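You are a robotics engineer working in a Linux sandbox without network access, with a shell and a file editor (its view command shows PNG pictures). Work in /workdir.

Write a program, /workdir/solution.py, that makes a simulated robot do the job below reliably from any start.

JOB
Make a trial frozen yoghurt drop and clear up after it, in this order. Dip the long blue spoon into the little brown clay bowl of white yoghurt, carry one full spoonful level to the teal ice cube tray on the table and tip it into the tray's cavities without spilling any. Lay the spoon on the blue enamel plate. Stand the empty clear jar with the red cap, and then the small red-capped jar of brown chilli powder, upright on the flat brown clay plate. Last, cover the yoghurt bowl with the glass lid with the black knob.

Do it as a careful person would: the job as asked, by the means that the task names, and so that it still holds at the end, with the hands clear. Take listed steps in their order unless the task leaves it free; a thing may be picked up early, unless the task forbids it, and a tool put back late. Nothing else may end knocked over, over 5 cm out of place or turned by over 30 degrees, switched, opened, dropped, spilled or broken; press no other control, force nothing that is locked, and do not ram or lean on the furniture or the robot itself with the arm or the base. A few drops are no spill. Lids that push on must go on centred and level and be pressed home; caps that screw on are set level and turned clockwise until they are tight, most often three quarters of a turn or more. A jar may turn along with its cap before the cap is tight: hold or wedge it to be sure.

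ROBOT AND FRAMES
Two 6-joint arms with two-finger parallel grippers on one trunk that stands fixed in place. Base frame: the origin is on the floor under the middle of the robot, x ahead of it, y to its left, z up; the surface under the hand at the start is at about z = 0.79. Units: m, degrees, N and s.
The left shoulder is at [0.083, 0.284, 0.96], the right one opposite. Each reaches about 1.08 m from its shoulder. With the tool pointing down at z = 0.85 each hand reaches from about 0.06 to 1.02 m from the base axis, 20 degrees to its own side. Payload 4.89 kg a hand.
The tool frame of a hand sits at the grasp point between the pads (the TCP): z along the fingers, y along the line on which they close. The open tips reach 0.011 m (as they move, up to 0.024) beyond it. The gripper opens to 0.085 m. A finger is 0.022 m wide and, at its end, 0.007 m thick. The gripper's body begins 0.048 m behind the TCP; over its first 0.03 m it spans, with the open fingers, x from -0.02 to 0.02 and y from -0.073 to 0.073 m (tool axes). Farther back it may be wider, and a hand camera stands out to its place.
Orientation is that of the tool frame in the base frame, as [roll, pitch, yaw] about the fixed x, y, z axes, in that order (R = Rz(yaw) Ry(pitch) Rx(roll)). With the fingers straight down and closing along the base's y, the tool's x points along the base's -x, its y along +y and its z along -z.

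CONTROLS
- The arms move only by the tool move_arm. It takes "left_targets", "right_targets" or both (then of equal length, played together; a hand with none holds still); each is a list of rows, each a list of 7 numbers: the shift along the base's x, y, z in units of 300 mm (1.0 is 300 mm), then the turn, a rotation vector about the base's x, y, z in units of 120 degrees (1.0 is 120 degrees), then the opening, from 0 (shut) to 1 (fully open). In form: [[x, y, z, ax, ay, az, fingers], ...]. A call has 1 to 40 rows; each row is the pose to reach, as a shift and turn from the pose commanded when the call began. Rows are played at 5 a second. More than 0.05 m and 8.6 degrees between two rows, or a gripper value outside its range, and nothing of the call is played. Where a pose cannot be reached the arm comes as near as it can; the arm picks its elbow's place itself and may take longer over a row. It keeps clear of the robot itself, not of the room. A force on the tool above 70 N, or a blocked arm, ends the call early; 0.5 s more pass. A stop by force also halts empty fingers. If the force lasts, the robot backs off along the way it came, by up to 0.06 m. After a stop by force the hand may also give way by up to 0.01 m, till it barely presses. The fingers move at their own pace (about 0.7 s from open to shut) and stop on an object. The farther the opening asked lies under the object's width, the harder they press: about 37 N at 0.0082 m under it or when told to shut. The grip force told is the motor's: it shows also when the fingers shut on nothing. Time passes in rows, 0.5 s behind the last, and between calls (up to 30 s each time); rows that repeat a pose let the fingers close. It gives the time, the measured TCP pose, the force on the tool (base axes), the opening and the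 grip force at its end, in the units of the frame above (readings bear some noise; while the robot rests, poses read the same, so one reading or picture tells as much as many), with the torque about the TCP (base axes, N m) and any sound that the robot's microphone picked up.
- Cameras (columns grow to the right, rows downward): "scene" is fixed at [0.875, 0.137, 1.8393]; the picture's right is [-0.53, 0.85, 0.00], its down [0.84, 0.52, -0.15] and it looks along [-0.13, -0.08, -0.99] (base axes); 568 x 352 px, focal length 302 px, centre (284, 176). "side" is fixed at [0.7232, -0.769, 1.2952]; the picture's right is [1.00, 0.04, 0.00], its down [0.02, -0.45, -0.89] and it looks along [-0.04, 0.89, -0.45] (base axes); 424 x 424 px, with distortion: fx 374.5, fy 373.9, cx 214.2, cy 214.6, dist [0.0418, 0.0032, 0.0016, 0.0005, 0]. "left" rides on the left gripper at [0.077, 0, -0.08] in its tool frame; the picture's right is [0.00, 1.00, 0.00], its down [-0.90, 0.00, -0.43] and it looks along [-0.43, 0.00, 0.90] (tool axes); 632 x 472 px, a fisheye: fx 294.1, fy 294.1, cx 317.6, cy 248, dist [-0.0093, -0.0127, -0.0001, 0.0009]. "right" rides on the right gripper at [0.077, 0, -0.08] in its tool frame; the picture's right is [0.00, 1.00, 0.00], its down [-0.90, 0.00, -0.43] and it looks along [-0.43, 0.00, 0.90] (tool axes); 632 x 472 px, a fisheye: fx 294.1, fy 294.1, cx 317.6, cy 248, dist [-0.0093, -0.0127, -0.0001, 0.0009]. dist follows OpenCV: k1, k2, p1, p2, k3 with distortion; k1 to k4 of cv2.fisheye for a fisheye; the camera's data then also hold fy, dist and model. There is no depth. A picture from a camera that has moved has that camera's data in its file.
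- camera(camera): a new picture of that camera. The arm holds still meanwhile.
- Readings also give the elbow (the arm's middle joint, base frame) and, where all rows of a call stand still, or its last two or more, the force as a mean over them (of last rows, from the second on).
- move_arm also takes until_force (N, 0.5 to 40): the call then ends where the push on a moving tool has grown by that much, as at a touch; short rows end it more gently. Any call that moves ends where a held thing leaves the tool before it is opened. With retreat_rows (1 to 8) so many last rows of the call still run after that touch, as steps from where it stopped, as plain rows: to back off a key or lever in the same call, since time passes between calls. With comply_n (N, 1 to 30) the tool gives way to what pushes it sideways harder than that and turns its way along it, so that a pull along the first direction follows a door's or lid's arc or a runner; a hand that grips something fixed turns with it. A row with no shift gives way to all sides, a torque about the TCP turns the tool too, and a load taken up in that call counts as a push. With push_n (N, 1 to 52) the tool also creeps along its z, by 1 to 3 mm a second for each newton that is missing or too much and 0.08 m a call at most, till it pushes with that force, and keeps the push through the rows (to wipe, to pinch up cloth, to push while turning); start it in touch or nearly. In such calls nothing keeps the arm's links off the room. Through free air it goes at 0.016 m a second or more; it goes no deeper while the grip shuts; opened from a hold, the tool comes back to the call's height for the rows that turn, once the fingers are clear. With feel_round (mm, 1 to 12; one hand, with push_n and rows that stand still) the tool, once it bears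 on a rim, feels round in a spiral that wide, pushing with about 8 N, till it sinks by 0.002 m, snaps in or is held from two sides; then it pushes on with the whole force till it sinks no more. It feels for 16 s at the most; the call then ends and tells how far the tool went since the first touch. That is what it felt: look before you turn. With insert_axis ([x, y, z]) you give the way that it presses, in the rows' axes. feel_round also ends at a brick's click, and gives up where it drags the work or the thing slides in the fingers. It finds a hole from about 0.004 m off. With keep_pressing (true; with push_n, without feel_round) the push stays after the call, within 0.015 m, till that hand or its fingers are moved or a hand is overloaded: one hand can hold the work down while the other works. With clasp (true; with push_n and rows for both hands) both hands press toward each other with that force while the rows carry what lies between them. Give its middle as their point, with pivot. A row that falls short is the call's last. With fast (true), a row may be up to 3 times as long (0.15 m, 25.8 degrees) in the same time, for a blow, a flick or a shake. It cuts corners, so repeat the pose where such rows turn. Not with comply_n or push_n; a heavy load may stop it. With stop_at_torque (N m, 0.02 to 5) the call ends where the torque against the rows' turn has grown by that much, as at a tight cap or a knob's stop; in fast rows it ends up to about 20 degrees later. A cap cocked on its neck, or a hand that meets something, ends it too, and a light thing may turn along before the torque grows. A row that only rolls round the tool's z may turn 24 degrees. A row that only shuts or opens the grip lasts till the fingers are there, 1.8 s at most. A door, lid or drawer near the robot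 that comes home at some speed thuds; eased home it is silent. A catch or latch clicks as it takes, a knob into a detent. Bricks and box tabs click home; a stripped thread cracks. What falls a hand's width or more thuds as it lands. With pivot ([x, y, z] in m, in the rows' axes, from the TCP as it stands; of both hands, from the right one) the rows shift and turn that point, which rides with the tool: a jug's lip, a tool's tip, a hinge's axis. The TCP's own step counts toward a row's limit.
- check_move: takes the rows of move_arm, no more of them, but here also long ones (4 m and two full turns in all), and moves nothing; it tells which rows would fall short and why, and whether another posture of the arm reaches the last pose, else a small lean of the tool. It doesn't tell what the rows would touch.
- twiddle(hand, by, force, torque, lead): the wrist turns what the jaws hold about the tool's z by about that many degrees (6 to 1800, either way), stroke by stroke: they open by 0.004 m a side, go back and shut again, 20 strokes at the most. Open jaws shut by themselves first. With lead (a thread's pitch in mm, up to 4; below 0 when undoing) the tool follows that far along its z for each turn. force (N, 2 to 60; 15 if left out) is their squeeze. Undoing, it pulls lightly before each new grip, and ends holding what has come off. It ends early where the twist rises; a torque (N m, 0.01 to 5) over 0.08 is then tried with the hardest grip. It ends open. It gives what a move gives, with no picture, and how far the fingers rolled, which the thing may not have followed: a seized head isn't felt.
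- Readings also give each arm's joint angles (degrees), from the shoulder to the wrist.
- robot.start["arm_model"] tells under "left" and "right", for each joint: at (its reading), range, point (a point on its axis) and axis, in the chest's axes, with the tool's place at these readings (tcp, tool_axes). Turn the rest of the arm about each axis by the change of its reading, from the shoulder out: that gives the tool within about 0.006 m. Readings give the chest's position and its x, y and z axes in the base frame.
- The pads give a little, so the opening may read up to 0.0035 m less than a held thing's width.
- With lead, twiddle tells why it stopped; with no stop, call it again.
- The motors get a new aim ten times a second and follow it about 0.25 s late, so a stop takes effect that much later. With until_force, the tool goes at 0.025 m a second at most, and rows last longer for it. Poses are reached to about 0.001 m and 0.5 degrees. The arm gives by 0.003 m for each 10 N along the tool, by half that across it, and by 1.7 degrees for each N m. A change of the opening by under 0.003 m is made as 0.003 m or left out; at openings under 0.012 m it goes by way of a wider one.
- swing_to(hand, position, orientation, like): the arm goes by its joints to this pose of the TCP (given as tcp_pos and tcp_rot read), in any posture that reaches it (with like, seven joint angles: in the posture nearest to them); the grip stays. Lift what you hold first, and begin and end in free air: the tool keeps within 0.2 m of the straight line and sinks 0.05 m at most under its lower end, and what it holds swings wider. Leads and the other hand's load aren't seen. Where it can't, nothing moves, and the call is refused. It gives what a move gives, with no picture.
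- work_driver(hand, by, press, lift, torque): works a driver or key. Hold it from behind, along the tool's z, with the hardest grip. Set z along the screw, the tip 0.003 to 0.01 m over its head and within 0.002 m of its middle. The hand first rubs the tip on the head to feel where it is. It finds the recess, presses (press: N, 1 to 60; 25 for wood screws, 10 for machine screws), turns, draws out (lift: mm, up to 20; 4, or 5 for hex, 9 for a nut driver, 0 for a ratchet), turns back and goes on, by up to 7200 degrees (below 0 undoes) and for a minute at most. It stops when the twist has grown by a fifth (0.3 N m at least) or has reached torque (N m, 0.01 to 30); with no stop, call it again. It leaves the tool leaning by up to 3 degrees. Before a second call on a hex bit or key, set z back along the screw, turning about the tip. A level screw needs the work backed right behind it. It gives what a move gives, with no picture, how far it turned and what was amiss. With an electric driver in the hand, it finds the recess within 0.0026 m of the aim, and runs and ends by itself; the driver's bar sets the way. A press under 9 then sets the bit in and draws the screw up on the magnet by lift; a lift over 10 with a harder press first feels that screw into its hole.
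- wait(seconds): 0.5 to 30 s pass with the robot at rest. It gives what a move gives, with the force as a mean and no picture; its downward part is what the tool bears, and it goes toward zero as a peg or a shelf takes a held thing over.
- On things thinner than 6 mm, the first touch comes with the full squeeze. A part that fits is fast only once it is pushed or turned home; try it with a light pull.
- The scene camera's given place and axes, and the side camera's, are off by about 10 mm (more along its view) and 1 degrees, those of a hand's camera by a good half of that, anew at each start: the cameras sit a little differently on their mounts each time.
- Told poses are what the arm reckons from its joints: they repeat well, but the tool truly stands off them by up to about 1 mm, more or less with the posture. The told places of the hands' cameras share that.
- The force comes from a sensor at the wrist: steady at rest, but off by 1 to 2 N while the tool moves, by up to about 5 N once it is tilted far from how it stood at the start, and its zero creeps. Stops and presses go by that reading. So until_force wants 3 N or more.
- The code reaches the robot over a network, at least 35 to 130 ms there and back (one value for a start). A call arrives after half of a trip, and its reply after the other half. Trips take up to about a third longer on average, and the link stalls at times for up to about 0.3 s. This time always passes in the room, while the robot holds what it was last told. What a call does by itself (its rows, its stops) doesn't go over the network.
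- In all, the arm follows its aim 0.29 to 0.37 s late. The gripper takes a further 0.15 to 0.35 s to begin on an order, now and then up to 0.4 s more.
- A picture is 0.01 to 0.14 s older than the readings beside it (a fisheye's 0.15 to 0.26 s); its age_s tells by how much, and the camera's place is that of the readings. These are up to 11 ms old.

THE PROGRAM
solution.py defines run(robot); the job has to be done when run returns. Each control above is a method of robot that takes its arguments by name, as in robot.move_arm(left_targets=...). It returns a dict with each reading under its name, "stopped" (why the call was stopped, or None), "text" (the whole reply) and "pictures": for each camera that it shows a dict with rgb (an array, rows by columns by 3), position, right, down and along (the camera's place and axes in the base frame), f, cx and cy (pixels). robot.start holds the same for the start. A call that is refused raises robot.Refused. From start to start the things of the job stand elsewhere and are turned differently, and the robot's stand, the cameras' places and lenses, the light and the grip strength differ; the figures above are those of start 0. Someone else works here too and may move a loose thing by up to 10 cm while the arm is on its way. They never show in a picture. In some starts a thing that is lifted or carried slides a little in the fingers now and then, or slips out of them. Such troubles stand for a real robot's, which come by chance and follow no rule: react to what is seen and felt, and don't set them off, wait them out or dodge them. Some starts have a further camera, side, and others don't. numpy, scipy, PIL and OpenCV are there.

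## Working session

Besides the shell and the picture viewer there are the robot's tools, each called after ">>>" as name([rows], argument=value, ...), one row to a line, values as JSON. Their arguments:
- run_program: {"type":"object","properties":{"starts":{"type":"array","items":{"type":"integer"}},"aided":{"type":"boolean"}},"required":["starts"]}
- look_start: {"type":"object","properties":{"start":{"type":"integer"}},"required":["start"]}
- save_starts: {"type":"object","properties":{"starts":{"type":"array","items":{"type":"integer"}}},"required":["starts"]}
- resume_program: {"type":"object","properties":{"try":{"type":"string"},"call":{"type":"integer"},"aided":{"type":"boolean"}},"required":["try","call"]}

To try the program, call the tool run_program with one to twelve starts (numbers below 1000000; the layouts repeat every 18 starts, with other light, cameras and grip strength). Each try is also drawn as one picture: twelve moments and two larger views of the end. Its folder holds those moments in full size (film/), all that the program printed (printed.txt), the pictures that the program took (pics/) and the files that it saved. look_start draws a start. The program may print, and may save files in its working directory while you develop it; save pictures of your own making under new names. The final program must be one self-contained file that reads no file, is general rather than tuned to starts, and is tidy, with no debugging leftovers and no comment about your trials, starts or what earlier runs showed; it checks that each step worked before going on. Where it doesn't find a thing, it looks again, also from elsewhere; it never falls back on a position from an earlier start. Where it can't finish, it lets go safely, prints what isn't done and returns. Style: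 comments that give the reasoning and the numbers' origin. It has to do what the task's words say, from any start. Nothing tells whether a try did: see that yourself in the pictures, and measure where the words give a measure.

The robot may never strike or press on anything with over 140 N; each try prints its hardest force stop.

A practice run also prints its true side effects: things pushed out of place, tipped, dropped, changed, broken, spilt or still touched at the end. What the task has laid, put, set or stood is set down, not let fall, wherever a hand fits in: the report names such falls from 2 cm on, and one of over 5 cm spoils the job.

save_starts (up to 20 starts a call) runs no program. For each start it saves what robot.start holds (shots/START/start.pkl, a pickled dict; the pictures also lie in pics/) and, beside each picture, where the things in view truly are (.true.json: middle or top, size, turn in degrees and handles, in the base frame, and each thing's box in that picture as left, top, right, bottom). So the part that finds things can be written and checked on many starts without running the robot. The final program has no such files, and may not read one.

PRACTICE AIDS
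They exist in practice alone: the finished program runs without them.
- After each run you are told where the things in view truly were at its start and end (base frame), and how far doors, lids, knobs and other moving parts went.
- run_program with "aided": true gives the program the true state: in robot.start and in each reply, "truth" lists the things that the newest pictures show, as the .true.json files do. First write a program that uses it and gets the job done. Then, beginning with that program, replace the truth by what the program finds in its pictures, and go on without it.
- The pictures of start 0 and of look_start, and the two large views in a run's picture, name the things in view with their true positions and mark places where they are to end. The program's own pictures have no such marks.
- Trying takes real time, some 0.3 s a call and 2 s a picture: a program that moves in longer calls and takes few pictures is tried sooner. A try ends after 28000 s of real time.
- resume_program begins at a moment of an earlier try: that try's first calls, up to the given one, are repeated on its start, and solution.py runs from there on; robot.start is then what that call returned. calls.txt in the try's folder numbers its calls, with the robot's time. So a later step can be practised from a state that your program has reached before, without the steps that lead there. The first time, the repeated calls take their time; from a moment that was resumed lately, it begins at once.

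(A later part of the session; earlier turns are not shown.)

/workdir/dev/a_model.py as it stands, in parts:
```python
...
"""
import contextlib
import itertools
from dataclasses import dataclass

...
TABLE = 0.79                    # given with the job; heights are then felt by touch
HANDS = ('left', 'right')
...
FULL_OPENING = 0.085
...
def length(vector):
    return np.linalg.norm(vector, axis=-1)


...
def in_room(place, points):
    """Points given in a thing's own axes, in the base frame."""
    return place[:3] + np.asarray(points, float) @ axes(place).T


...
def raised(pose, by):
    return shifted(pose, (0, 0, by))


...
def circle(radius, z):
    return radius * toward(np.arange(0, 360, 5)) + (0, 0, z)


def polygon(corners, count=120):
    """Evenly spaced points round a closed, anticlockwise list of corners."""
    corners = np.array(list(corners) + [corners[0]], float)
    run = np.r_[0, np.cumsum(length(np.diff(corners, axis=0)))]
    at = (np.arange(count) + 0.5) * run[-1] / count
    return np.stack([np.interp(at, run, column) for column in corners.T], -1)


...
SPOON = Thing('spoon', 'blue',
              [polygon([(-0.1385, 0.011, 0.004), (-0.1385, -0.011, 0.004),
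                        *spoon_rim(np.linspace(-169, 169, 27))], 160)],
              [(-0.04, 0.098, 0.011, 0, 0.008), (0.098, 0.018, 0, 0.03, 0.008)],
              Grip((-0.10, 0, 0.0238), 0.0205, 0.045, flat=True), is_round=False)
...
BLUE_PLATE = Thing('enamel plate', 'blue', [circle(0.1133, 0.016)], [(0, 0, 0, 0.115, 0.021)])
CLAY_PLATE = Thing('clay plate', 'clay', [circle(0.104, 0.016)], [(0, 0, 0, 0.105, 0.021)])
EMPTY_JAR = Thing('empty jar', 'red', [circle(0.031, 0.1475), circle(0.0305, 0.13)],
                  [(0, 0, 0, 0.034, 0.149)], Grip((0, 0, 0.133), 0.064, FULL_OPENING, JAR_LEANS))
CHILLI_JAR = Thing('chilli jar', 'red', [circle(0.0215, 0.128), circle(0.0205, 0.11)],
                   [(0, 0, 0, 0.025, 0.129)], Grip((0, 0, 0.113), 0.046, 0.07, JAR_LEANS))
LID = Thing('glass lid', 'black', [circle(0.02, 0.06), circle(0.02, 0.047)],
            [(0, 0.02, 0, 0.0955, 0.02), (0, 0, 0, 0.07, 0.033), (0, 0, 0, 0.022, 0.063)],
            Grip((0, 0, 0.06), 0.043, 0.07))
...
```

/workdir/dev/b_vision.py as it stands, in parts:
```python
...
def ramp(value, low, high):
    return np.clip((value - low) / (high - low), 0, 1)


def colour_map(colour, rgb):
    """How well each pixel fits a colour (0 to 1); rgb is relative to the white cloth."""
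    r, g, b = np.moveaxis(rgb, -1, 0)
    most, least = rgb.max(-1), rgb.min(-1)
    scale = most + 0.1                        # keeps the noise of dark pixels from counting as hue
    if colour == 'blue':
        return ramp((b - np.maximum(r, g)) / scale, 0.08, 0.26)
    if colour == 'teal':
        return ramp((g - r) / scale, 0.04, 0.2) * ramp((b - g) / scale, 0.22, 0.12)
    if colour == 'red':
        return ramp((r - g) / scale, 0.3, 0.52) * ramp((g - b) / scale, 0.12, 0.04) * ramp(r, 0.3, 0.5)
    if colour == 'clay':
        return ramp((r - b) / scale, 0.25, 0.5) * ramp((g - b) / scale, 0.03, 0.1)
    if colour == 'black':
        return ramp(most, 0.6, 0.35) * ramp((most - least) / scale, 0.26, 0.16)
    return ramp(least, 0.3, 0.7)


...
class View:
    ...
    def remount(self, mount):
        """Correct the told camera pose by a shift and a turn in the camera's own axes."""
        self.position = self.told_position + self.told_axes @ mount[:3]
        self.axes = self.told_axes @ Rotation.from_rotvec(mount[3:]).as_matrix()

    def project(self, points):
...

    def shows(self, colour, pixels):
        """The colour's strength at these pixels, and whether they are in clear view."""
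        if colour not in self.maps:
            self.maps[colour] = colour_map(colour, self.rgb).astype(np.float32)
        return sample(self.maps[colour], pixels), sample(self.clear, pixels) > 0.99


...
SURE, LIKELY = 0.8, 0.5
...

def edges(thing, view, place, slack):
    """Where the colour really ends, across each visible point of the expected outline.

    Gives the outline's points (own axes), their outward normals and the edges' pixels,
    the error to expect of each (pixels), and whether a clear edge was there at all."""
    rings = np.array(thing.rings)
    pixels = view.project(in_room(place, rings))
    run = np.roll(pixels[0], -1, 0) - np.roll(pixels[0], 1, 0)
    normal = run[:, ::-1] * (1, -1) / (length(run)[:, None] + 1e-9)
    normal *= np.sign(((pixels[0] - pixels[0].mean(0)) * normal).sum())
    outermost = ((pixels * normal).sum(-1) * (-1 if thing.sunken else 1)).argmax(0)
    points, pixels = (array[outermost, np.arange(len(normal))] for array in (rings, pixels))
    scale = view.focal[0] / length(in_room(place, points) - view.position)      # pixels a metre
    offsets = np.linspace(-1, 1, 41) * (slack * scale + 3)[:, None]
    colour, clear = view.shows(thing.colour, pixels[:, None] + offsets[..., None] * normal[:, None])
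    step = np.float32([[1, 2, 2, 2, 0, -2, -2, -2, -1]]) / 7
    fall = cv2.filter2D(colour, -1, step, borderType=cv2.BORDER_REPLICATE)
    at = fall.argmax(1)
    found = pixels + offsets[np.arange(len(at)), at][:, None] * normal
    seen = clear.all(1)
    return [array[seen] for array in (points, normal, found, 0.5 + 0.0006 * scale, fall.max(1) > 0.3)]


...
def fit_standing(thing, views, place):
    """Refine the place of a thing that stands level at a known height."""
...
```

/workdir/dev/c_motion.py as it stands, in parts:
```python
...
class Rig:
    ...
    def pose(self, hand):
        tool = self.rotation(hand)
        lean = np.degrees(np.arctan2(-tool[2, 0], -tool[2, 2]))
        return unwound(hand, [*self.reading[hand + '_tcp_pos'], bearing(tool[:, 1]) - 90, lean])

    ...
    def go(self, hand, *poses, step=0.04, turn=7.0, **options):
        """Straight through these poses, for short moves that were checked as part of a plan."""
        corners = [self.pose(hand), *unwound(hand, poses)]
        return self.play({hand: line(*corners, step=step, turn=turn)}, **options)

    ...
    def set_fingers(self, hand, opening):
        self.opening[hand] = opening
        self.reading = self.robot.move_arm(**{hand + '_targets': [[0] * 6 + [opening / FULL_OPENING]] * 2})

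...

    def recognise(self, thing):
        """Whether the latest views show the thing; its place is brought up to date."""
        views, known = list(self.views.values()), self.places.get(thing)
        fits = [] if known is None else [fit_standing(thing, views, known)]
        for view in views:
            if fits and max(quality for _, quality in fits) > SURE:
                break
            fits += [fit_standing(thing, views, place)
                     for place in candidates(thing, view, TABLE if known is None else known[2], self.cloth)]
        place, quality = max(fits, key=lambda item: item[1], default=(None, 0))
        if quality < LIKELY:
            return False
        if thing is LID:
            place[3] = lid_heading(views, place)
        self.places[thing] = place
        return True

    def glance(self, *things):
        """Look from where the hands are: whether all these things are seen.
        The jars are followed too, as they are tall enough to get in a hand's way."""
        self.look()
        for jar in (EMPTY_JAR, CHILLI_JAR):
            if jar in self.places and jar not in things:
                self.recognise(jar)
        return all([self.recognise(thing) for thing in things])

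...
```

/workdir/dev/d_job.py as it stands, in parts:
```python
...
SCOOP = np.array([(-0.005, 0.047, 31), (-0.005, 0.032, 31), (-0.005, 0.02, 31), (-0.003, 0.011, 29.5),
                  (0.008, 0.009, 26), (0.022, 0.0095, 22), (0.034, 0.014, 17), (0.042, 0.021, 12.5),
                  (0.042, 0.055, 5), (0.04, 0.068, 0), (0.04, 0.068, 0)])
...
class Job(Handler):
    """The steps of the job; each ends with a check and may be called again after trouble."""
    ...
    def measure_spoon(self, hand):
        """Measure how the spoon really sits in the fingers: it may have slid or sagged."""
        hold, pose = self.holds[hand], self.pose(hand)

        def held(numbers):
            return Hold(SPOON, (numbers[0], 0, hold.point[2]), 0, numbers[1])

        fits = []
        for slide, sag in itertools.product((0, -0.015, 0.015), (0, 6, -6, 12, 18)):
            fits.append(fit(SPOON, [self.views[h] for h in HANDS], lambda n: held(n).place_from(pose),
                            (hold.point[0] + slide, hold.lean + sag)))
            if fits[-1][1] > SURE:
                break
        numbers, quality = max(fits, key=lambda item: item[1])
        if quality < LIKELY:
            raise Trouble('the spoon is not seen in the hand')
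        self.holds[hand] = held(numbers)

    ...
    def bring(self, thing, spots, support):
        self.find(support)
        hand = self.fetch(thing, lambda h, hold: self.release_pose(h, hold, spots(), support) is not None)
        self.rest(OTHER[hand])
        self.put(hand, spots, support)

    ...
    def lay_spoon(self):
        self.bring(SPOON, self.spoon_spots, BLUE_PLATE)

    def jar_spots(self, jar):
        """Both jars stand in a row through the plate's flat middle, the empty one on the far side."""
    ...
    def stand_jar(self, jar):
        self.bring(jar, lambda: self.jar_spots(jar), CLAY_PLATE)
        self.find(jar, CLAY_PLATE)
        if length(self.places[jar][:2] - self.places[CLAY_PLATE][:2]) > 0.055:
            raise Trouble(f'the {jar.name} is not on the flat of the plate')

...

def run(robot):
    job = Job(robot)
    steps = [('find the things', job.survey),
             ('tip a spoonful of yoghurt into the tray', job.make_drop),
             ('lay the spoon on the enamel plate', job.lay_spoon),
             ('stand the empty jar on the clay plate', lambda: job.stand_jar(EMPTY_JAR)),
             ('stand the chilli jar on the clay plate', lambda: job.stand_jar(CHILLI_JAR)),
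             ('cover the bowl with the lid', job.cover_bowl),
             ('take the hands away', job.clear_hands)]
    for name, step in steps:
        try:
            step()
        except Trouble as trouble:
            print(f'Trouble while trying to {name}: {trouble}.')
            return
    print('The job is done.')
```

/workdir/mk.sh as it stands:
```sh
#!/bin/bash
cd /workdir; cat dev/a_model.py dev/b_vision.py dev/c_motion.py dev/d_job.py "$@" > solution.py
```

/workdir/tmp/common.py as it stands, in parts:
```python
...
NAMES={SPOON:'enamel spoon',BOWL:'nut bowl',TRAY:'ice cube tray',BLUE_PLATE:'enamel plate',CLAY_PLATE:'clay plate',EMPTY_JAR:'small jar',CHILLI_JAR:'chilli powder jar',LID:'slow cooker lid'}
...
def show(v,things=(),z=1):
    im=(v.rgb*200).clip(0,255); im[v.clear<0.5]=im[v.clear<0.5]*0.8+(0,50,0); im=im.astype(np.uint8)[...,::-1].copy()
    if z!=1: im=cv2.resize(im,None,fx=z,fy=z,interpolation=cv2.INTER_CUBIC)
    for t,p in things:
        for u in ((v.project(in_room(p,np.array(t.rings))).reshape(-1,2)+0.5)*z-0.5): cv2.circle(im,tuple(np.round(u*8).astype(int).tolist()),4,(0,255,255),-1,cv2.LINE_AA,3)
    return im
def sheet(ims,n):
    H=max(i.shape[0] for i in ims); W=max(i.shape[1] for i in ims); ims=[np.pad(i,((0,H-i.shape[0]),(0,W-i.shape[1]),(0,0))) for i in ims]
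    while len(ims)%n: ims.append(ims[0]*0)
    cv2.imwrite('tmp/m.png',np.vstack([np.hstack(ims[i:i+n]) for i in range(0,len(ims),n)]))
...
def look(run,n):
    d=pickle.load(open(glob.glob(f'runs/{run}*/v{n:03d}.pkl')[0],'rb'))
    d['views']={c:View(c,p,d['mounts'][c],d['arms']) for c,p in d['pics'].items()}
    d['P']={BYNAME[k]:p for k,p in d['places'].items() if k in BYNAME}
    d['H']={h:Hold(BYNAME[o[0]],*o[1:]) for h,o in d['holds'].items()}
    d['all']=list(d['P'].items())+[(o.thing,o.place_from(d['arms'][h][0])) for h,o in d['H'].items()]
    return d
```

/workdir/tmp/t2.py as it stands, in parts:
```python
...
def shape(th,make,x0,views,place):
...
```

View /workdir/tmp/m.png

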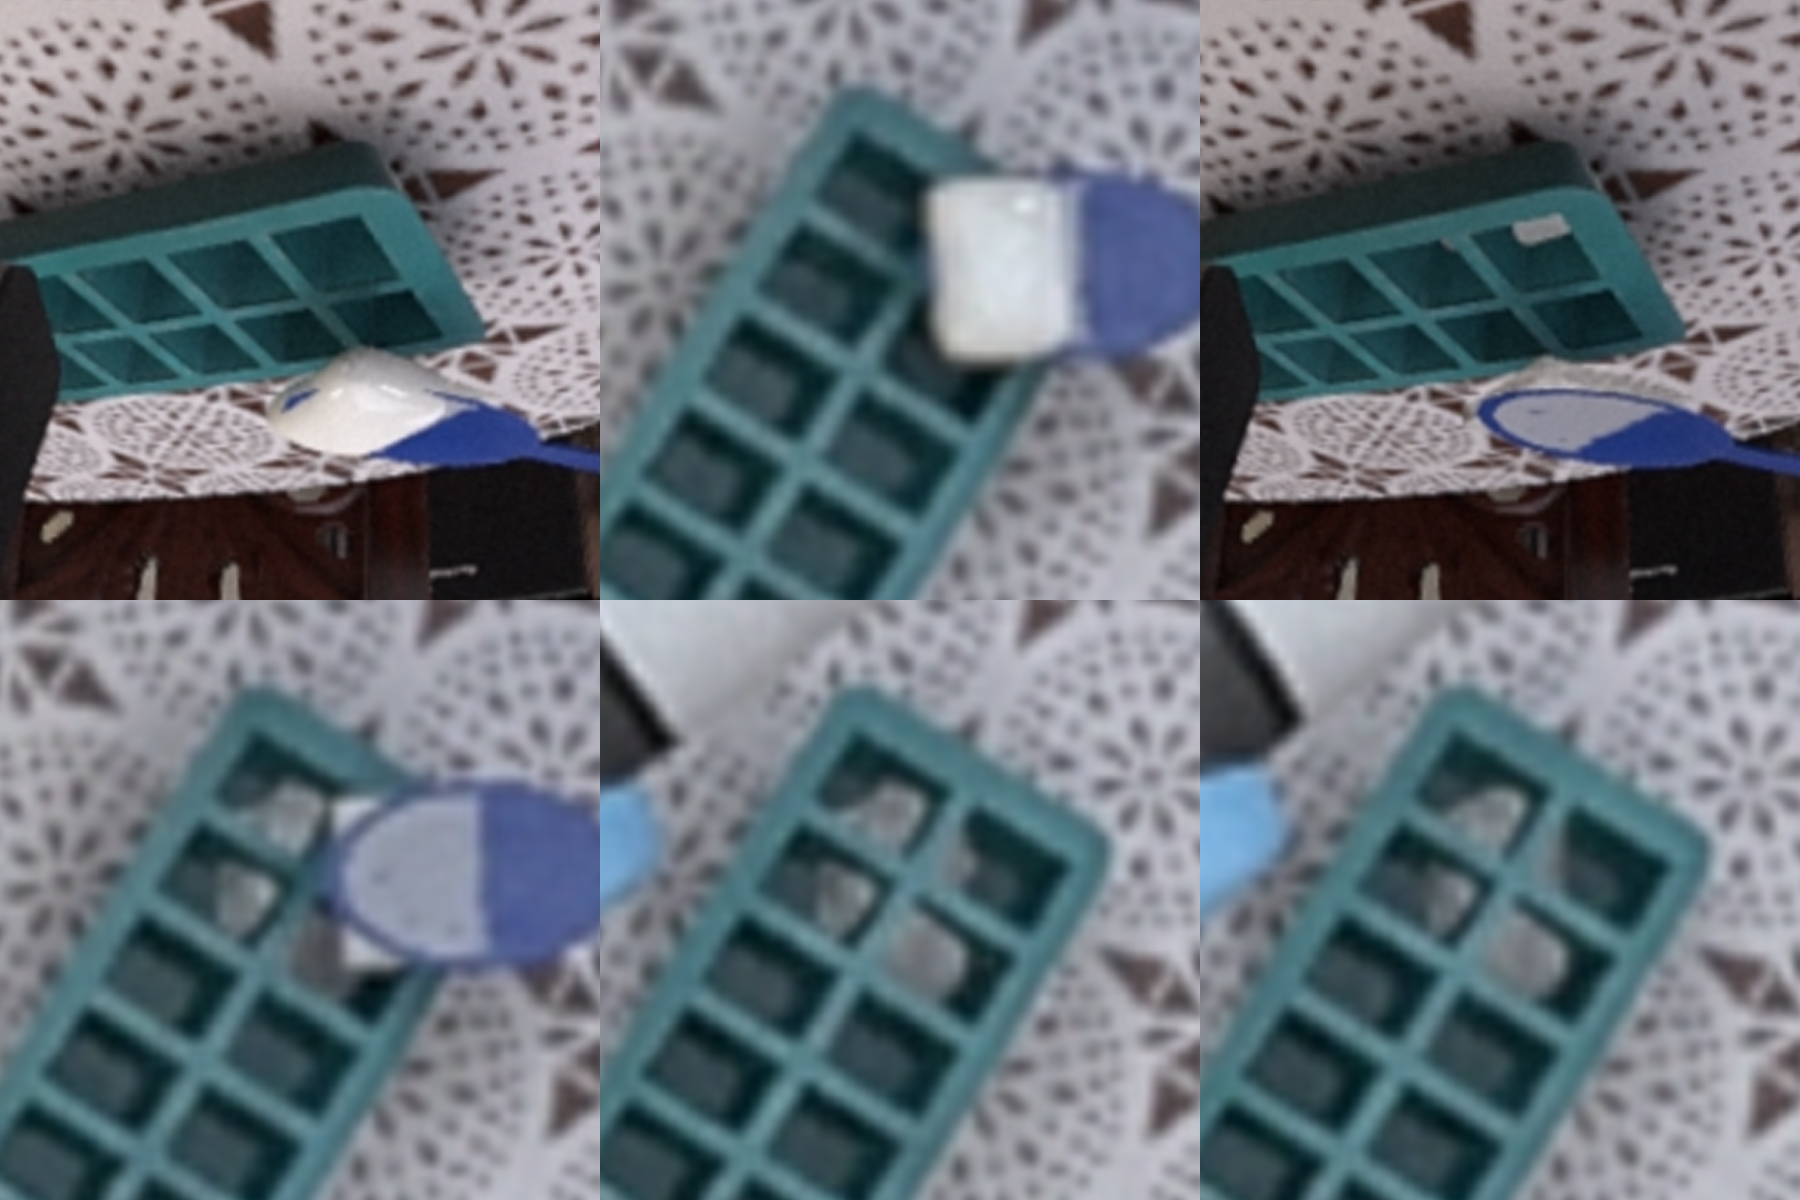

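```bash
cd /workdir; cat > tmp/t4.py <<'E'
exec(open('tmp/common.py').read())
import sys
run=sys.argv[1]
M=look(run,7)['mounts']
for n in eval(sys.argv[2]):
    d=look(run,n); T=look(run,max(n,6))['truth']
    for c,v in d['views'].items():
        v.remount(M[c]); out=[]
        for th,nm in NAMES.items():
            t=T[nm]
            if t['tilt'] or (th is SPOON and d['H']): continue
            p=np.array([*t['centre'][:2],t['foot_top_z'][0],t['yaw'],0]); q,s=fit_standing(th,[v],p)
            if s>0: out.append(f"{th.name[:6]} {(1000*(q-p)[:2]).round(1)} {s:.2f}")
        if out and (c!='scene' or n==6): print(n,c,d['arms'].get(c,[np.zeros(1)])[0].round(2),*out)
E
python tmp/t4.py 020 "range(1,22)"
```

```text
1 left [   0.6     0.23    1.   -105.06   10.1 ] yoghur [0.5 1.4] 0.97 ice cu [-0.7 -0.2] 0.96 enamel [ 2.3 -1.1] 0.94 clay p [ 3.5 -1.4] 1.00
1 right [  0.6   -0.23   1.   104.97   9.8 ] spoon [1.4 1. ] 1.00 yoghur [0.6 1.4] 1.00 ice cu [ 1.4 -3.6] 0.96 enamel [ 1.9 -0.7] 0.93 clay p [4.9 5.3] 0.81 glass  [ 1.4 -3.3] 0.61
2 left [  0.62   0.24   1.03 -34.97  19.9 ] spoon [-0.3 -1.9] 0.87 yoghur [-0.7  1.3] 0.99 ice cu [-1.4  0.3] 0.97 enamel [ 0.5 -0.6] 0.96 clay p [ 2.6 -0.3] 0.97 chilli [1.8 1.2] 1.00 glass  [-1.4 -1.9] 0.85
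2 right [ 0.62 -0.24  1.03 35.1  20.1 ] spoon [1.2 0.2] 0.99 yoghur [ 0.1 -0.3] 1.00 ice cu [ 0.7 -4.1] 0.97 enamel [ 2.3 -1.8] 1.00 clay p [4.6 2.8] 0.83 glass  [  3.6 -11. ] 0.58
3 left [  0.58   0.24   0.99  24.84 -20.1 ] spoon [1.2 1.5] 0.88 yoghur [1.2 0.7] 0.96 ice cu [-0.2  0.6] 0.78 enamel [1.4 0.3] 1.00 glass  [ 0.2 -1.3] 1.00
3 right [  0.58  -0.24   0.99 -25.1  -20.  ] spoon [2.2 0.6] 1.00 yoghur [1.6 1.6] 0.99 enamel [3.4 1.1] 1.00 glass  [-0.1 -0.5] 0.58
4 left [ 0.6   0.27  1.   95.4   0.1 ] yoghur [0.7 0.7] 1.00 ice cu [-0.6  1.1] 0.98 clay p [2.5 0.6] 0.94 chilli [2.7 1.8] 1.00 glass  [-1.6 -2.8] 1.00
4 right [  0.6   -0.27   1.   -94.9   -0.  ] spoon [1.3 0. ] 1.00
6 scene [0.] spoon [ 1.9 -0.1] 0.99 yoghur [0.4 1. ] 1.00 ice cu [ 0.4 -0.1] 1.00 enamel [ 2.9 -1.1] 1.00 clay p [ 2.7 -0.1] 0.78 empty  [ 1.6 -2.4] 1.00 chilli [0.4 1.3] 1.00 glass  [-0.9 -1.6] 0.89
6 left [  0.42   0.58   1.08 -40.2    0.2 ] ice cu [ 6.4 -4.4] 0.92
6 right [ 0.42 -0.58  1.08 40.    0.  ] spoon [1.6 3. ] 0.97 yoghur [4.5 3.2] 0.76 enamel [3.8 4. ] 0.95 clay p [ 9.9 12.3] 1.00
7 left [  0.42   0.58   1.08 -40.2    0.2 ] ice cu [ 6.  -4.6] 0.94
7 right [ 0.42 -0.58  1.08 40.    0.  ] spoon [1.6 3.1] 0.99 yoghur [4.2 2.9] 0.73 enamel [3.8 3.9] 0.95 clay p [10.  12.5] 1.00
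8 left [  0.72  -0.04   0.88 -90.    -0.  ] spoon [-0.4 -1. ] 1.00 yoghur [-1.1  1.1] 1.00 enamel [ 3.7 -2.8] 0.86
8 right [ 0.42 -0.58  1.08 40.    0.  ] spoon [1.6 3. ] 0.98 enamel [4.2 3.7] 0.93
9 left [  0.72  -0.04   0.82 -89.5   -0.1 ] spoon [-0.4 -2.3] 0.99 yoghur [-1.1  0.3] 1.00
9 right [ 0.42 -0.58  1.08 40.    0.  ] spoon [1.2 3.1] 1.00 enamel [3.6 3.4] 0.98
10 left [  0.72  -0.04   0.85 -90.    -0.2 ] yoghur [-1.2  0.9] 1.00 enamel [ 4.4 -3.4] 0.94
10 right [ 0.42 -0.58  1.08 40.    0.  ] enamel [4.1 3.1] 0.96
11 left [  0.63   0.26   0.88 -70.2   -0.1 ] ice cu [-0.6 -0.9] 0.92 clay p [ 7.6 -1.6] 0.97 glass  [-0.3 -2.6] 0.67
11 right [ 0.62  0.04  0.93 19.87 20.  ] yoghur [ 1.7 -0.1] 0.79 ice cu [ 4.8 -2.6] 0.92 enamel [ 4.1 -2.6] 1.00 clay p [8.3 0.8] 0.93 chilli [5.6 7.8] 0.84
12 left [  0.63   0.26   0.98 -70.   -31.5 ] ice cu [ 0.2 -1.7] 0.94 clay p [ 4.4 -1.5] 0.96 glass  [ 2.5 -2. ] 0.64
12 right [ 0.62  0.04  0.93 19.87 20.  ] yoghur [ 2.  -0.2] 0.88 ice cu [ 4.7 -0.3] 0.96 enamel [ 4.2 -2.7] 1.00 clay p [8.5 0.8] 0.89 chilli [9.  7.4] 0.90
13 left [  0.64   0.26   0.88 -70.    -1.  ] ice cu [-0.8 -0.8] 0.93 clay p [ 7.1 -1.6] 1.00 glass  [-0.4 -1.6] 0.59
13 right [ 0.62  0.04  0.93 19.87 20.  ] yoghur [ 1.4 -0. ] 0.61 ice cu [ 5.  -2.2] 0.93 enamel [ 4.  -2.4] 1.00 clay p [8.5 0.8] 0.93 chilli [5.5 7.9] 0.87
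14 right [ 0.56  0.17  0.92 69.9  20.  ] yoghur [2.3 0.1] 0.96 ice cu [5.2 5.6] 0.83 clay p [9.1 0.8] 1.00
15 right [ 0.56  0.17  0.92 69.8  20.  ] yoghur [ 2.2 -0.3] 1.00 ice cu [5.2 5.2] 0.86 clay p [9.4 0.8] 1.00
16 right [ 0.56  0.17  0.92 69.8  20.  ] yoghur [ 2.1 -0.4] 1.00 ice cu [5.8 0.7] 0.85 clay p [9.2 0.7] 1.00
17 left [  0.79  -0.     0.87 -15.2   -0.8 ] yoghur [-0.7  0.7] 1.00 clay p [2.2 3.7] 0.81
17 right [ 0.42 -0.58  1.08 40.5  -0.  ] yoghur [2.8 3.8] 0.87 enamel [4.2 3.5] 0.86
18 left [  0.79  -0.     0.91 -15.    -0.6 ] yoghur [-0.9  1. ] 1.00 clay p [1.9 3.4] 0.75
18 right [ 0.42 -0.58  1.08 40.5  -0.  ] yoghur [3.3 3.4] 0.87 enamel [3.5 3.3] 0.91
19 left [  0.79  -0.     0.91 -15.    -0.6 ] yoghur [-0.8  1. ] 1.00 clay p [1.8 3.3] 0.75
19 right [ 0.42 -0.58  1.08 40.5  -0.  ] yoghur [3.1 3.3] 0.87 enamel [4.1 3.2] 0.91
20 left [  0.84  -0.21   0.97 -40.    45.  ] enamel [-1.5  2.9] 0.93 empty  [-1.8 -0.7] 0.60
20 right [ 0.42 -0.58  1.08 40.5  -0.  ] yoghur [3.4 4. ] 0.92 enamel [3.9 3.5] 0.89 clay p [ 9.8 11.3] 1.00
21 left [  0.88  -0.24   0.92 -40.    45.  ] enamel [-0.4  3.4] 1.00 empty  [-25.6   5.6] 0.43
21 right [ 0.42 -0.58  1.08 40.5  -0.  ] yoghur [3.3 3.8] 0.92 enamel [3.8 3.4] 0.82
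```

```bash
cd /workdir; ls -l --time-style=full-iso runs/020_start0 | awk '{print $7,$9,$5}' | head -12; ls -l --time-style=full-iso runs/020_start0/pics | awk '{print $7,$9}' | sed -n '2p;60p;100p;140p;180p;$p'; ls -l --time-style=full-iso solution.py
python - <<'E'
s=open('dev/a_model.py').read()
s=s.replace("import contextlib\n","import contextlib\nimport copy\n")
s=s.replace("[circle(0.031, 0.1475), circle(0.0305, 0.13)]","[circle(0.0312, 0.1488), circle(0.0312, 0.1296)]")
s=s.replace("[circle(0.0215, 0.128), circle(0.0205, 0.11)]","[circle(0.022, 0.1288), circle(0.022, 0.1096)]")
open('dev/a_model.py','w').write(s)
s=open('dev/b_vision.py').read()
s=s.replace("ramp((r - g) / scale, 0.3, 0.52) * ramp((g - b) / scale, 0.12, 0.04) * ramp(r, 0.3, 0.5)","ramp((r - g) / scale, 0.33, 0.55) * ramp((g - b) / scale, 0.1, 0.03) * ramp(r, 0.15, 0.3)")
s=s.replace('''    def shows(self, colour, pixels):''','''    def without(self, thing, place):
        """This view with a thing blanked out."""
        view, outline = copy.copy(self), self.project(in_room(place, thing.rings[0]))
        view.clear = cv2.fillPoly(self.clear.copy(), [outline.astype(np.int32)], 0)
        return view

    def shows(self, colour, pixels):''')
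s=s.replace("0.5 + 0.0006 * scale","0.5 + 0.0008 * scale")
open('dev/b_vision.py','w').write(s)
s=open('dev/c_motion.py').read()
s=s.replace('''    def recognise(self, thing):
        """Whether the latest views show the thing; its place is brought up to date."""
        views, known = list(self.views.values()), self.places.get(thing)
''','''    def recognise(self, thing, least=LIKELY):
        """Whether the latest views show the thing; its place is brought up to date."""
        views, known = list(self.views.values()), self.places.get(thing)
        if thing is SPOON and BLUE_PLATE in self.places:        # blue on blue has no outline
            views = [view.without(BLUE_PLATE, self.places[BLUE_PLATE]) for view in views]
''')
s=s.replace("        if quality < LIKELY:\n            return False\n        if thing is LID","        if quality < least:\n            return False\n        if thing is LID")
s=s.replace("                self.recognise(jar)\n","                self.recognise(jar, SURE)\n")
open('dev/c_motion.py','w').write(s)
s=open('dev/d_job.py').read()
s=s.replace('''        self.bring(SPOON, self.spoon_spots, BLUE_PLATE)
''','''        self.bring(SPOON, self.spoon_spots, BLUE_PLATE)
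        self.glance(SPOON)
''')
s=s[:s.index("def run(robot)")].rstrip('\n')+'''

    # When something goes wrong

    def recover(self):
        """Lift empty hands clear of the table and open them."""
        for hand in HANDS:
            with contextlib.suppress(Trouble):
                if hand not in self.holds:
                    self.go(hand, raised(self.pose(hand), 0.05 * (self.pose(hand)[2] < TABLE + 0.2)), step=0.015)
                    self.set_fingers(hand, FULL_OPENING)

    def attempt(self, name, step, tries=3):
        for _ in range(tries):
            try:
                step()
                return True
            except Trouble as trouble:
                print(f'Trouble while trying to {name}: {trouble}.')
                self.recover()
        return False


def run(robot):
    job = Job(robot)
    steps = [('find the things', job.survey),
             ('tip a spoonful of yoghurt into the tray', job.make_drop),
             ('lay the spoon on the enamel plate', job.lay_spoon),
             ('stand the empty jar on the clay plate', lambda: job.stand_jar(EMPTY_JAR)),
             ('stand the chilli jar on the clay plate', lambda: job.stand_jar(CHILLI_JAR)),
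             ('cover the bowl with the lid', job.cover_bowl),
             ('take the hands away', job.clear_hands)]
    for done, (name, step) in enumerate(steps):
        if not job.attempt(name, step):
            print('Not done: ' + '; '.join(name for name, _ in steps[done:]) + '.')
            return
    print('The job is done.')
'''
open('dev/d_job.py','w').write(s)
E
cat > dev/z_dry.py <<'E'

# dry mode: the spoon stays out of the yoghurt
SCOOP[:,1]+=0.075
Job.spoon_load=lambda s,h: 0 if s.tipped else 0.04
E
./mk.sh dev/z_debug.py dev/z_dry.py; python tmp/t4.py 020 "[20,21,24]"
```

```text
  
00:00:00.000000000 calls.txt 2843
09:01:09.844163597 film 4096
00:00:00.000000000 film.png 2064759
09:00:52.107921778 pics 12288
09:00:52.112162749 printed.txt 18117
08:49:57.332519828 solution.py 61165
08:50:05.475904113 v001.pkl 1792941
08:50:12.450210615 v002.pkl 1792941
08:50:18.767108618 v003.pkl 1792941
08:50:25.534207562 v004.pkl 1792941
08:50:32.651901918 v005.pkl 602397
00:00:00.000000000 000_left.json
00:00:00.000000000 060_left.json
00:00:00.000000000 105_scene.json
00:00:00.000000000 138_right.json
00:00:00.000000000 172_scene.png
-rw-r--r-- 1 agent agent 61165 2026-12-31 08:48:46.508128061 +0000 solution.py
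20 left [  0.84  -0.21   0.97 -40.    45.  ] enamel [-1.5  2.9] 0.93 empty  [-0.5 -2.2] 1.00
20 right [ 0.42 -0.58  1.08 40.5  -0.  ] yoghur [3.1 4. ] 0.92 enamel [3.9 3.5] 0.91 clay p [ 9.8 11.3] 1.00
21 left [  0.88  -0.24   0.92 -40.    45.  ] enamel [-0.4  3.4] 1.00 empty  [-9.1  0.6] 0.53
21 right [ 0.42 -0.58  1.08 40.5  -0.  ] yoghur [3.2 4. ] 0.92 enamel [3.7 3.5] 0.84
24 left [  0.88  -0.24   0.92 -40.    45.  ] enamel [-0.4  3.3] 1.00 empty  [-7.4 -0.1] 0.53
24 right [ 0.42 -0.58  1.08 40.5  -0.  ] yoghur [3.4 4.1] 0.92 enamel [3.6 3.5] 0.88
```

```bash
cd /workdir; cat > tmp/e.py <<'E'
# edges overlay at the true place: e.py run THING half n:cam ...
exec(open('tmp/common.py').read())
import sys
th=eval(sys.argv[2]); ims=[]
for a in sys.argv[4:]:
    n,c=a.split(':'); d=look(sys.argv[1],int(n)); t=d['truth'].get(NAMES[th])
    p=dict(d['all'])[th] if (t is None or t['tilt'] or c.isupper()) else np.array([*t['centre'][:2],t['foot_top_z'][0],t['yaw'],0])
    for k in c.lower():
        v=d['views'][{'l':'left','r':'right','s':'scene'}[k]]; pt=in_room(p,np.mean(th.rings,(0,1))); u=v.project(pt); z=300/(float(sys.argv[3])*v.focal[0]/length(pt-v.position))
        A=np.array([[z,0,300-z*u[0]],[0,z,300-z*u[1]]]); E=edges(th,v,p,0.005); print(n,k,fit_standing(th,[v],p),p)
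        for src in (show(v),cv2.cvtColor((colour_map(th.colour,v.rgb)*200).astype(np.uint8),cv2.COLOR_GRAY2BGR)):
            im=cv2.warpAffine(src,A,(600,600),flags=cv2.INTER_CUBIC)
            for q in v.project(in_room(p,E[0])): cv2.circle(im,tuple((A@np.r_[q,1]).round().astype(int).tolist()),1,(0,255,255),-1)
            for q in E[2][E[4]]: cv2.circle(im,tuple((A@np.r_[q,1]).round().astype(int).tolist()),1,(255,0,255),-1)
            ims.append(im)
sheet(ims[::2]+ims[1::2],len(ims)//2)
E
python tmp/e.py 020 EMPTY_JAR 0.055 20:l 21:ls
```

```text
20 l (array([  0.8795,  -0.2422,   0.79  , -90.    ,   0.    ]), np.float64(1.0)) [  0.88  -0.24   0.79 -90.     0.  ]
21 l (array([  0.8709,  -0.2394,   0.79  , -90.    ,   0.    ]), np.float64(0.5254237288135594)) [  0.88  -0.24   0.79 -90.     0.  ]
21 s (array([  0.8809,  -0.2399,   0.79  , -90.    ,   0.    ]), np.float64(1.0)) [  0.88  -0.24   0.79 -90.     0.  ]
```

View /workdir/tmp/m.png

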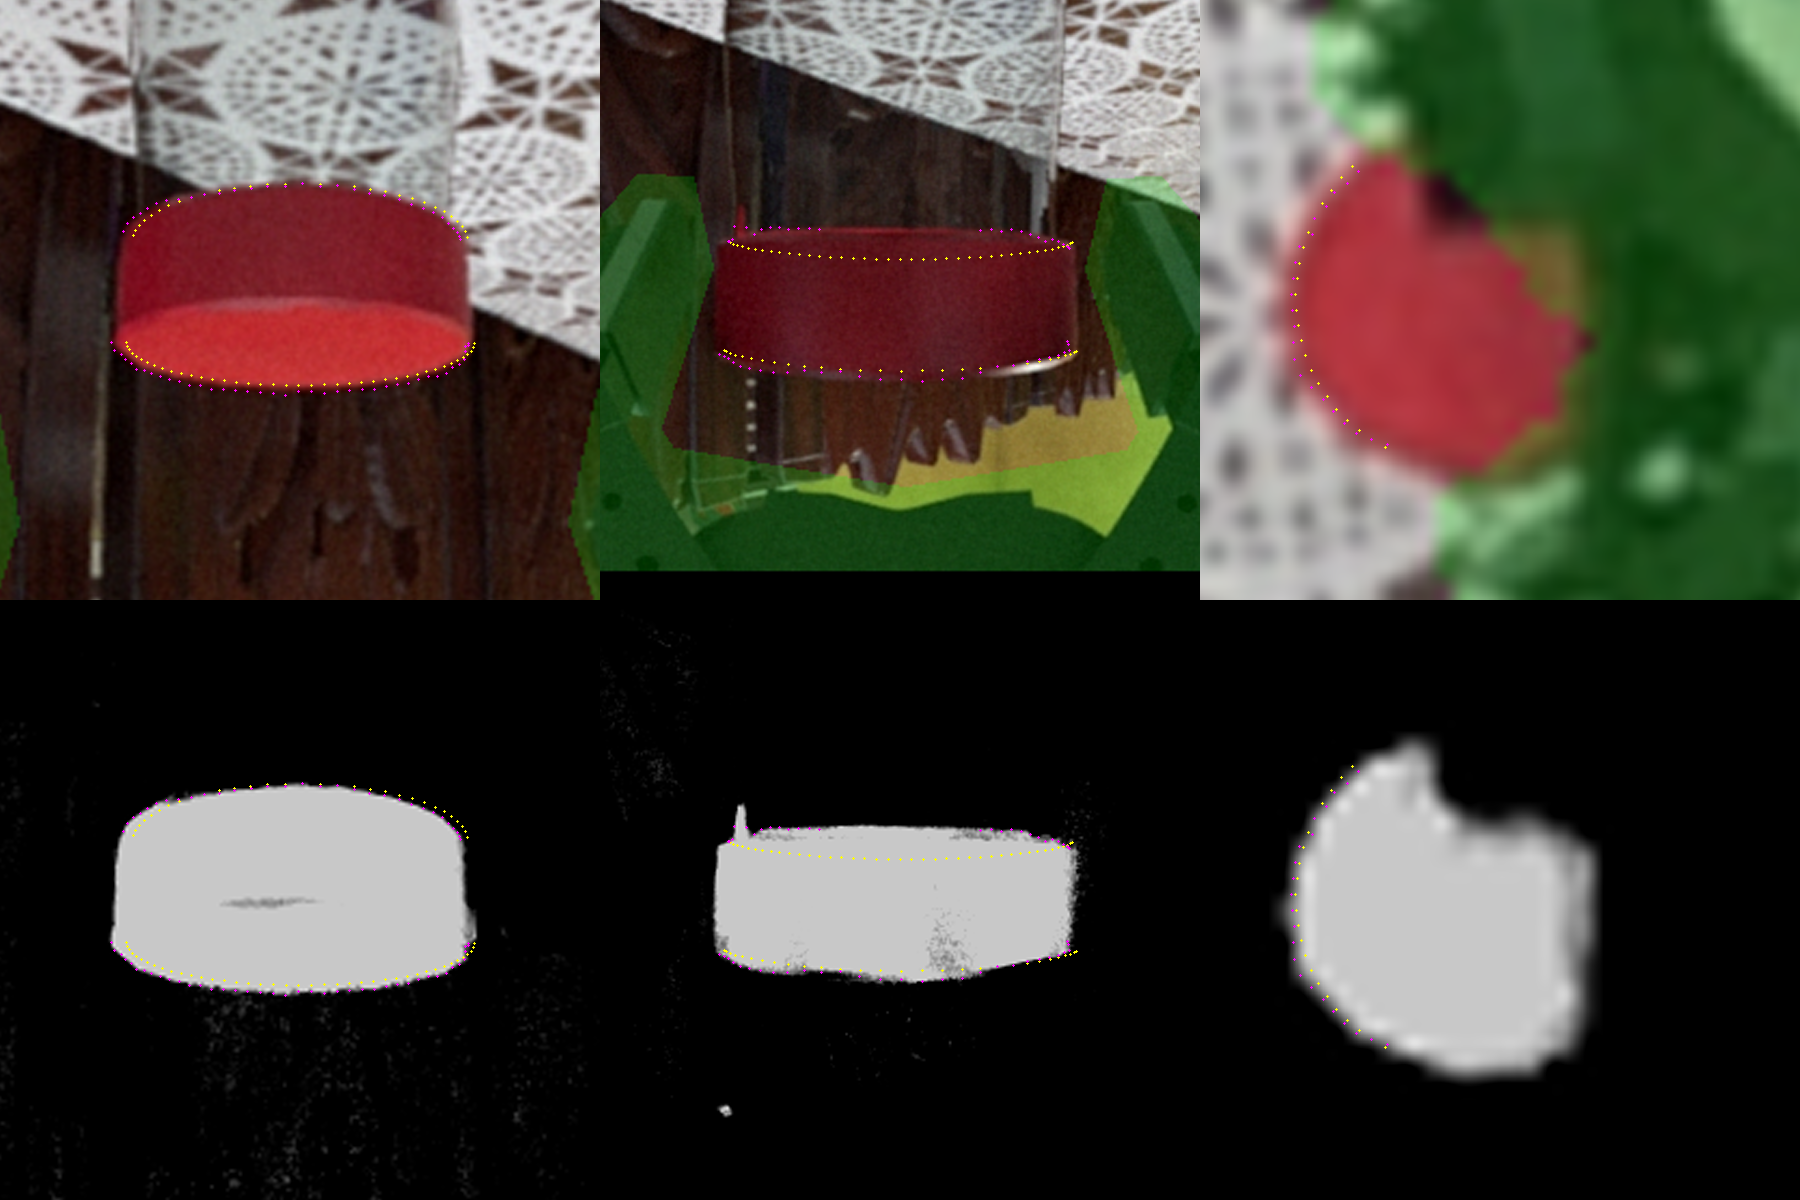

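```bash
cd /workdir; python - <<'E'
s=open('dev/b_vision.py').read()
a=s.index("    rings = np.array(thing.rings)\n    pixels = view.project(in_room(place, rings))\n    run =")
b=s.index("    scale = view.focal[0] / length(in_room(place, points)")
s=s[:a]+"""    points = outline(thing, view, place)
    pixels = view.project(in_room(place, points))
    normal = normals(pixels)
"""+s[b:]
s=s.replace('''def edges(thing, view, place, slack):''','''def normals(pixels):
    """Outward unit normals along a closed curve."""
    run = np.roll(pixels, -1, 0) - np.roll(pixels, 1, 0)
    normal = run[:, ::-1] * (1, -1) / (length(run)[:, None] + 1e-9)
    return normal * np.sign(((pixels - pixels.mean(0)) * normal).sum())


def outline(thing, view, place):
    """Points (own axes) round the coloured part, as this view has it."""
    rings = np.array(thing.rings)
    pixels, count = view.project(in_room(place, rings)), rings.shape[1]
    if thing.sunken or len(rings) == 1:
        return rings[(pixels * normals(pixels[0])).sum(-1).argmin(0), np.arange(count)]
    hull = cv2.convexHull(pixels.reshape(-1, 2).astype(np.float32), returnPoints=False)[:, 0]
    return polygon(rings.reshape(-1, 3)[hull], count)


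def edges(thing, view, place, slack):''')
open('dev/b_vision.py','w').write(s)
E
./mk.sh dev/z_debug.py dev/z_dry.py; python tmp/t4.py 020 "[1,2,6,11,14,20,21,24]"
```

```text
1 left [   0.6     0.23    1.   -105.06   10.1 ] yoghur [0.5 1.3] 0.98 ice cu [-0.6 -0.2] 0.99 enamel [ 2.4 -1.1] 0.96 clay p [ 3.5 -1.4] 1.00
1 right [  0.6   -0.23   1.   104.97   9.8 ] spoon [1.4 1. ] 1.00 yoghur [0.3 1.2] 1.00 ice cu [ 1.7 -0.8] 0.92 enamel [ 1.9 -0.7] 0.93 clay p [5.  5.1] 0.81 glass  [ 1.3 -3.4] 0.62
2 left [  0.62   0.24   1.03 -34.97  19.9 ] spoon [-0.3 -1.9] 0.88 yoghur [-0.7  1.2] 0.99 ice cu [-1.1  0.2] 1.00 enamel [ 0.6 -0.6] 0.96 clay p [ 2.6 -0.4] 0.97 chilli [3.1 1.8] 1.00 glass  [-1.2 -1.7] 0.88
2 right [ 0.62 -0.24  1.03 35.1  20.1 ] spoon [1.2 0.3] 1.00 yoghur [ 0.  -0.4] 0.96 ice cu [ 1.9 -3. ] 0.97 enamel [ 2.4 -1.7] 1.00 clay p [4.5 2.7] 0.85 glass  [  3.8 -11.6] 0.58
6 scene [0.] spoon [ 1.9 -0.2] 0.99 yoghur [0.4 1. ] 1.00 ice cu [ 0.1 -0. ] 1.00 enamel [ 2.9 -1.1] 1.00 clay p [ 2.6 -0.1] 0.78 empty  [ 1.1 -2.6] 1.00 chilli [1.1 2.4] 1.00 glass  [-0.4 -2. ] 0.99
6 left [  0.42   0.58   1.08 -40.2    0.2 ] ice cu [ 6.2 -4.8] 0.94
6 right [ 0.42 -0.58  1.08 40.    0.  ] spoon [1.6 2.9] 0.97 yoghur [4.9 3.2] 0.78 enamel [3.9 4. ] 0.96 clay p [ 9.9 12.3] 1.00
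11 left [  0.63   0.26   0.88 -70.2   -0.1 ] ice cu [-0.6 -0.9] 0.95 clay p [ 7.7 -1.6] 0.97 glass  [-0.  -1.9] 0.68
11 right [ 0.62  0.04  0.93 19.87 20.  ] yoghur [ 1.8 -0.1] 0.79 ice cu [ 4.7 -1.4] 0.90 enamel [ 4.2 -2.6] 1.00 clay p [8.3 0.8] 0.93 chilli [6.3 4.1] 0.80
14 right [ 0.56  0.17  0.92 69.9  20.  ] yoghur [2.4 0.1] 0.98 ice cu [5.8 1.9] 0.78 clay p [9.1 0.8] 1.00
20 left [  0.84  -0.21   0.97 -40.    45.  ] enamel [-1.5  2.9] 0.93 empty  [-0.8 -2. ] 1.00
20 right [ 0.42 -0.58  1.08 40.5  -0.  ] yoghur [3.7 3.4] 0.92 enamel [3.9 3.5] 0.91 clay p [ 9.8 11.3] 1.00
21 left [  0.88  -0.24   0.92 -40.    45.  ] enamel [-0.4  3.4] 1.00 empty  [-1.9 -0.6] 0.98
21 right [ 0.42 -0.58  1.08 40.5  -0.  ] yoghur [3.7 3.3] 0.92 enamel [3.7 3.5] 0.84
24 left [  0.88  -0.24   0.92 -40.    45.  ] enamel [-0.4  3.3] 1.00 empty  [-2.8 -0.4] 1.00
24 right [ 0.42 -0.58  1.08 40.5  -0.  ] yoghur [3.5 3.2] 0.92 enamel [3.6 3.5] 0.88
```

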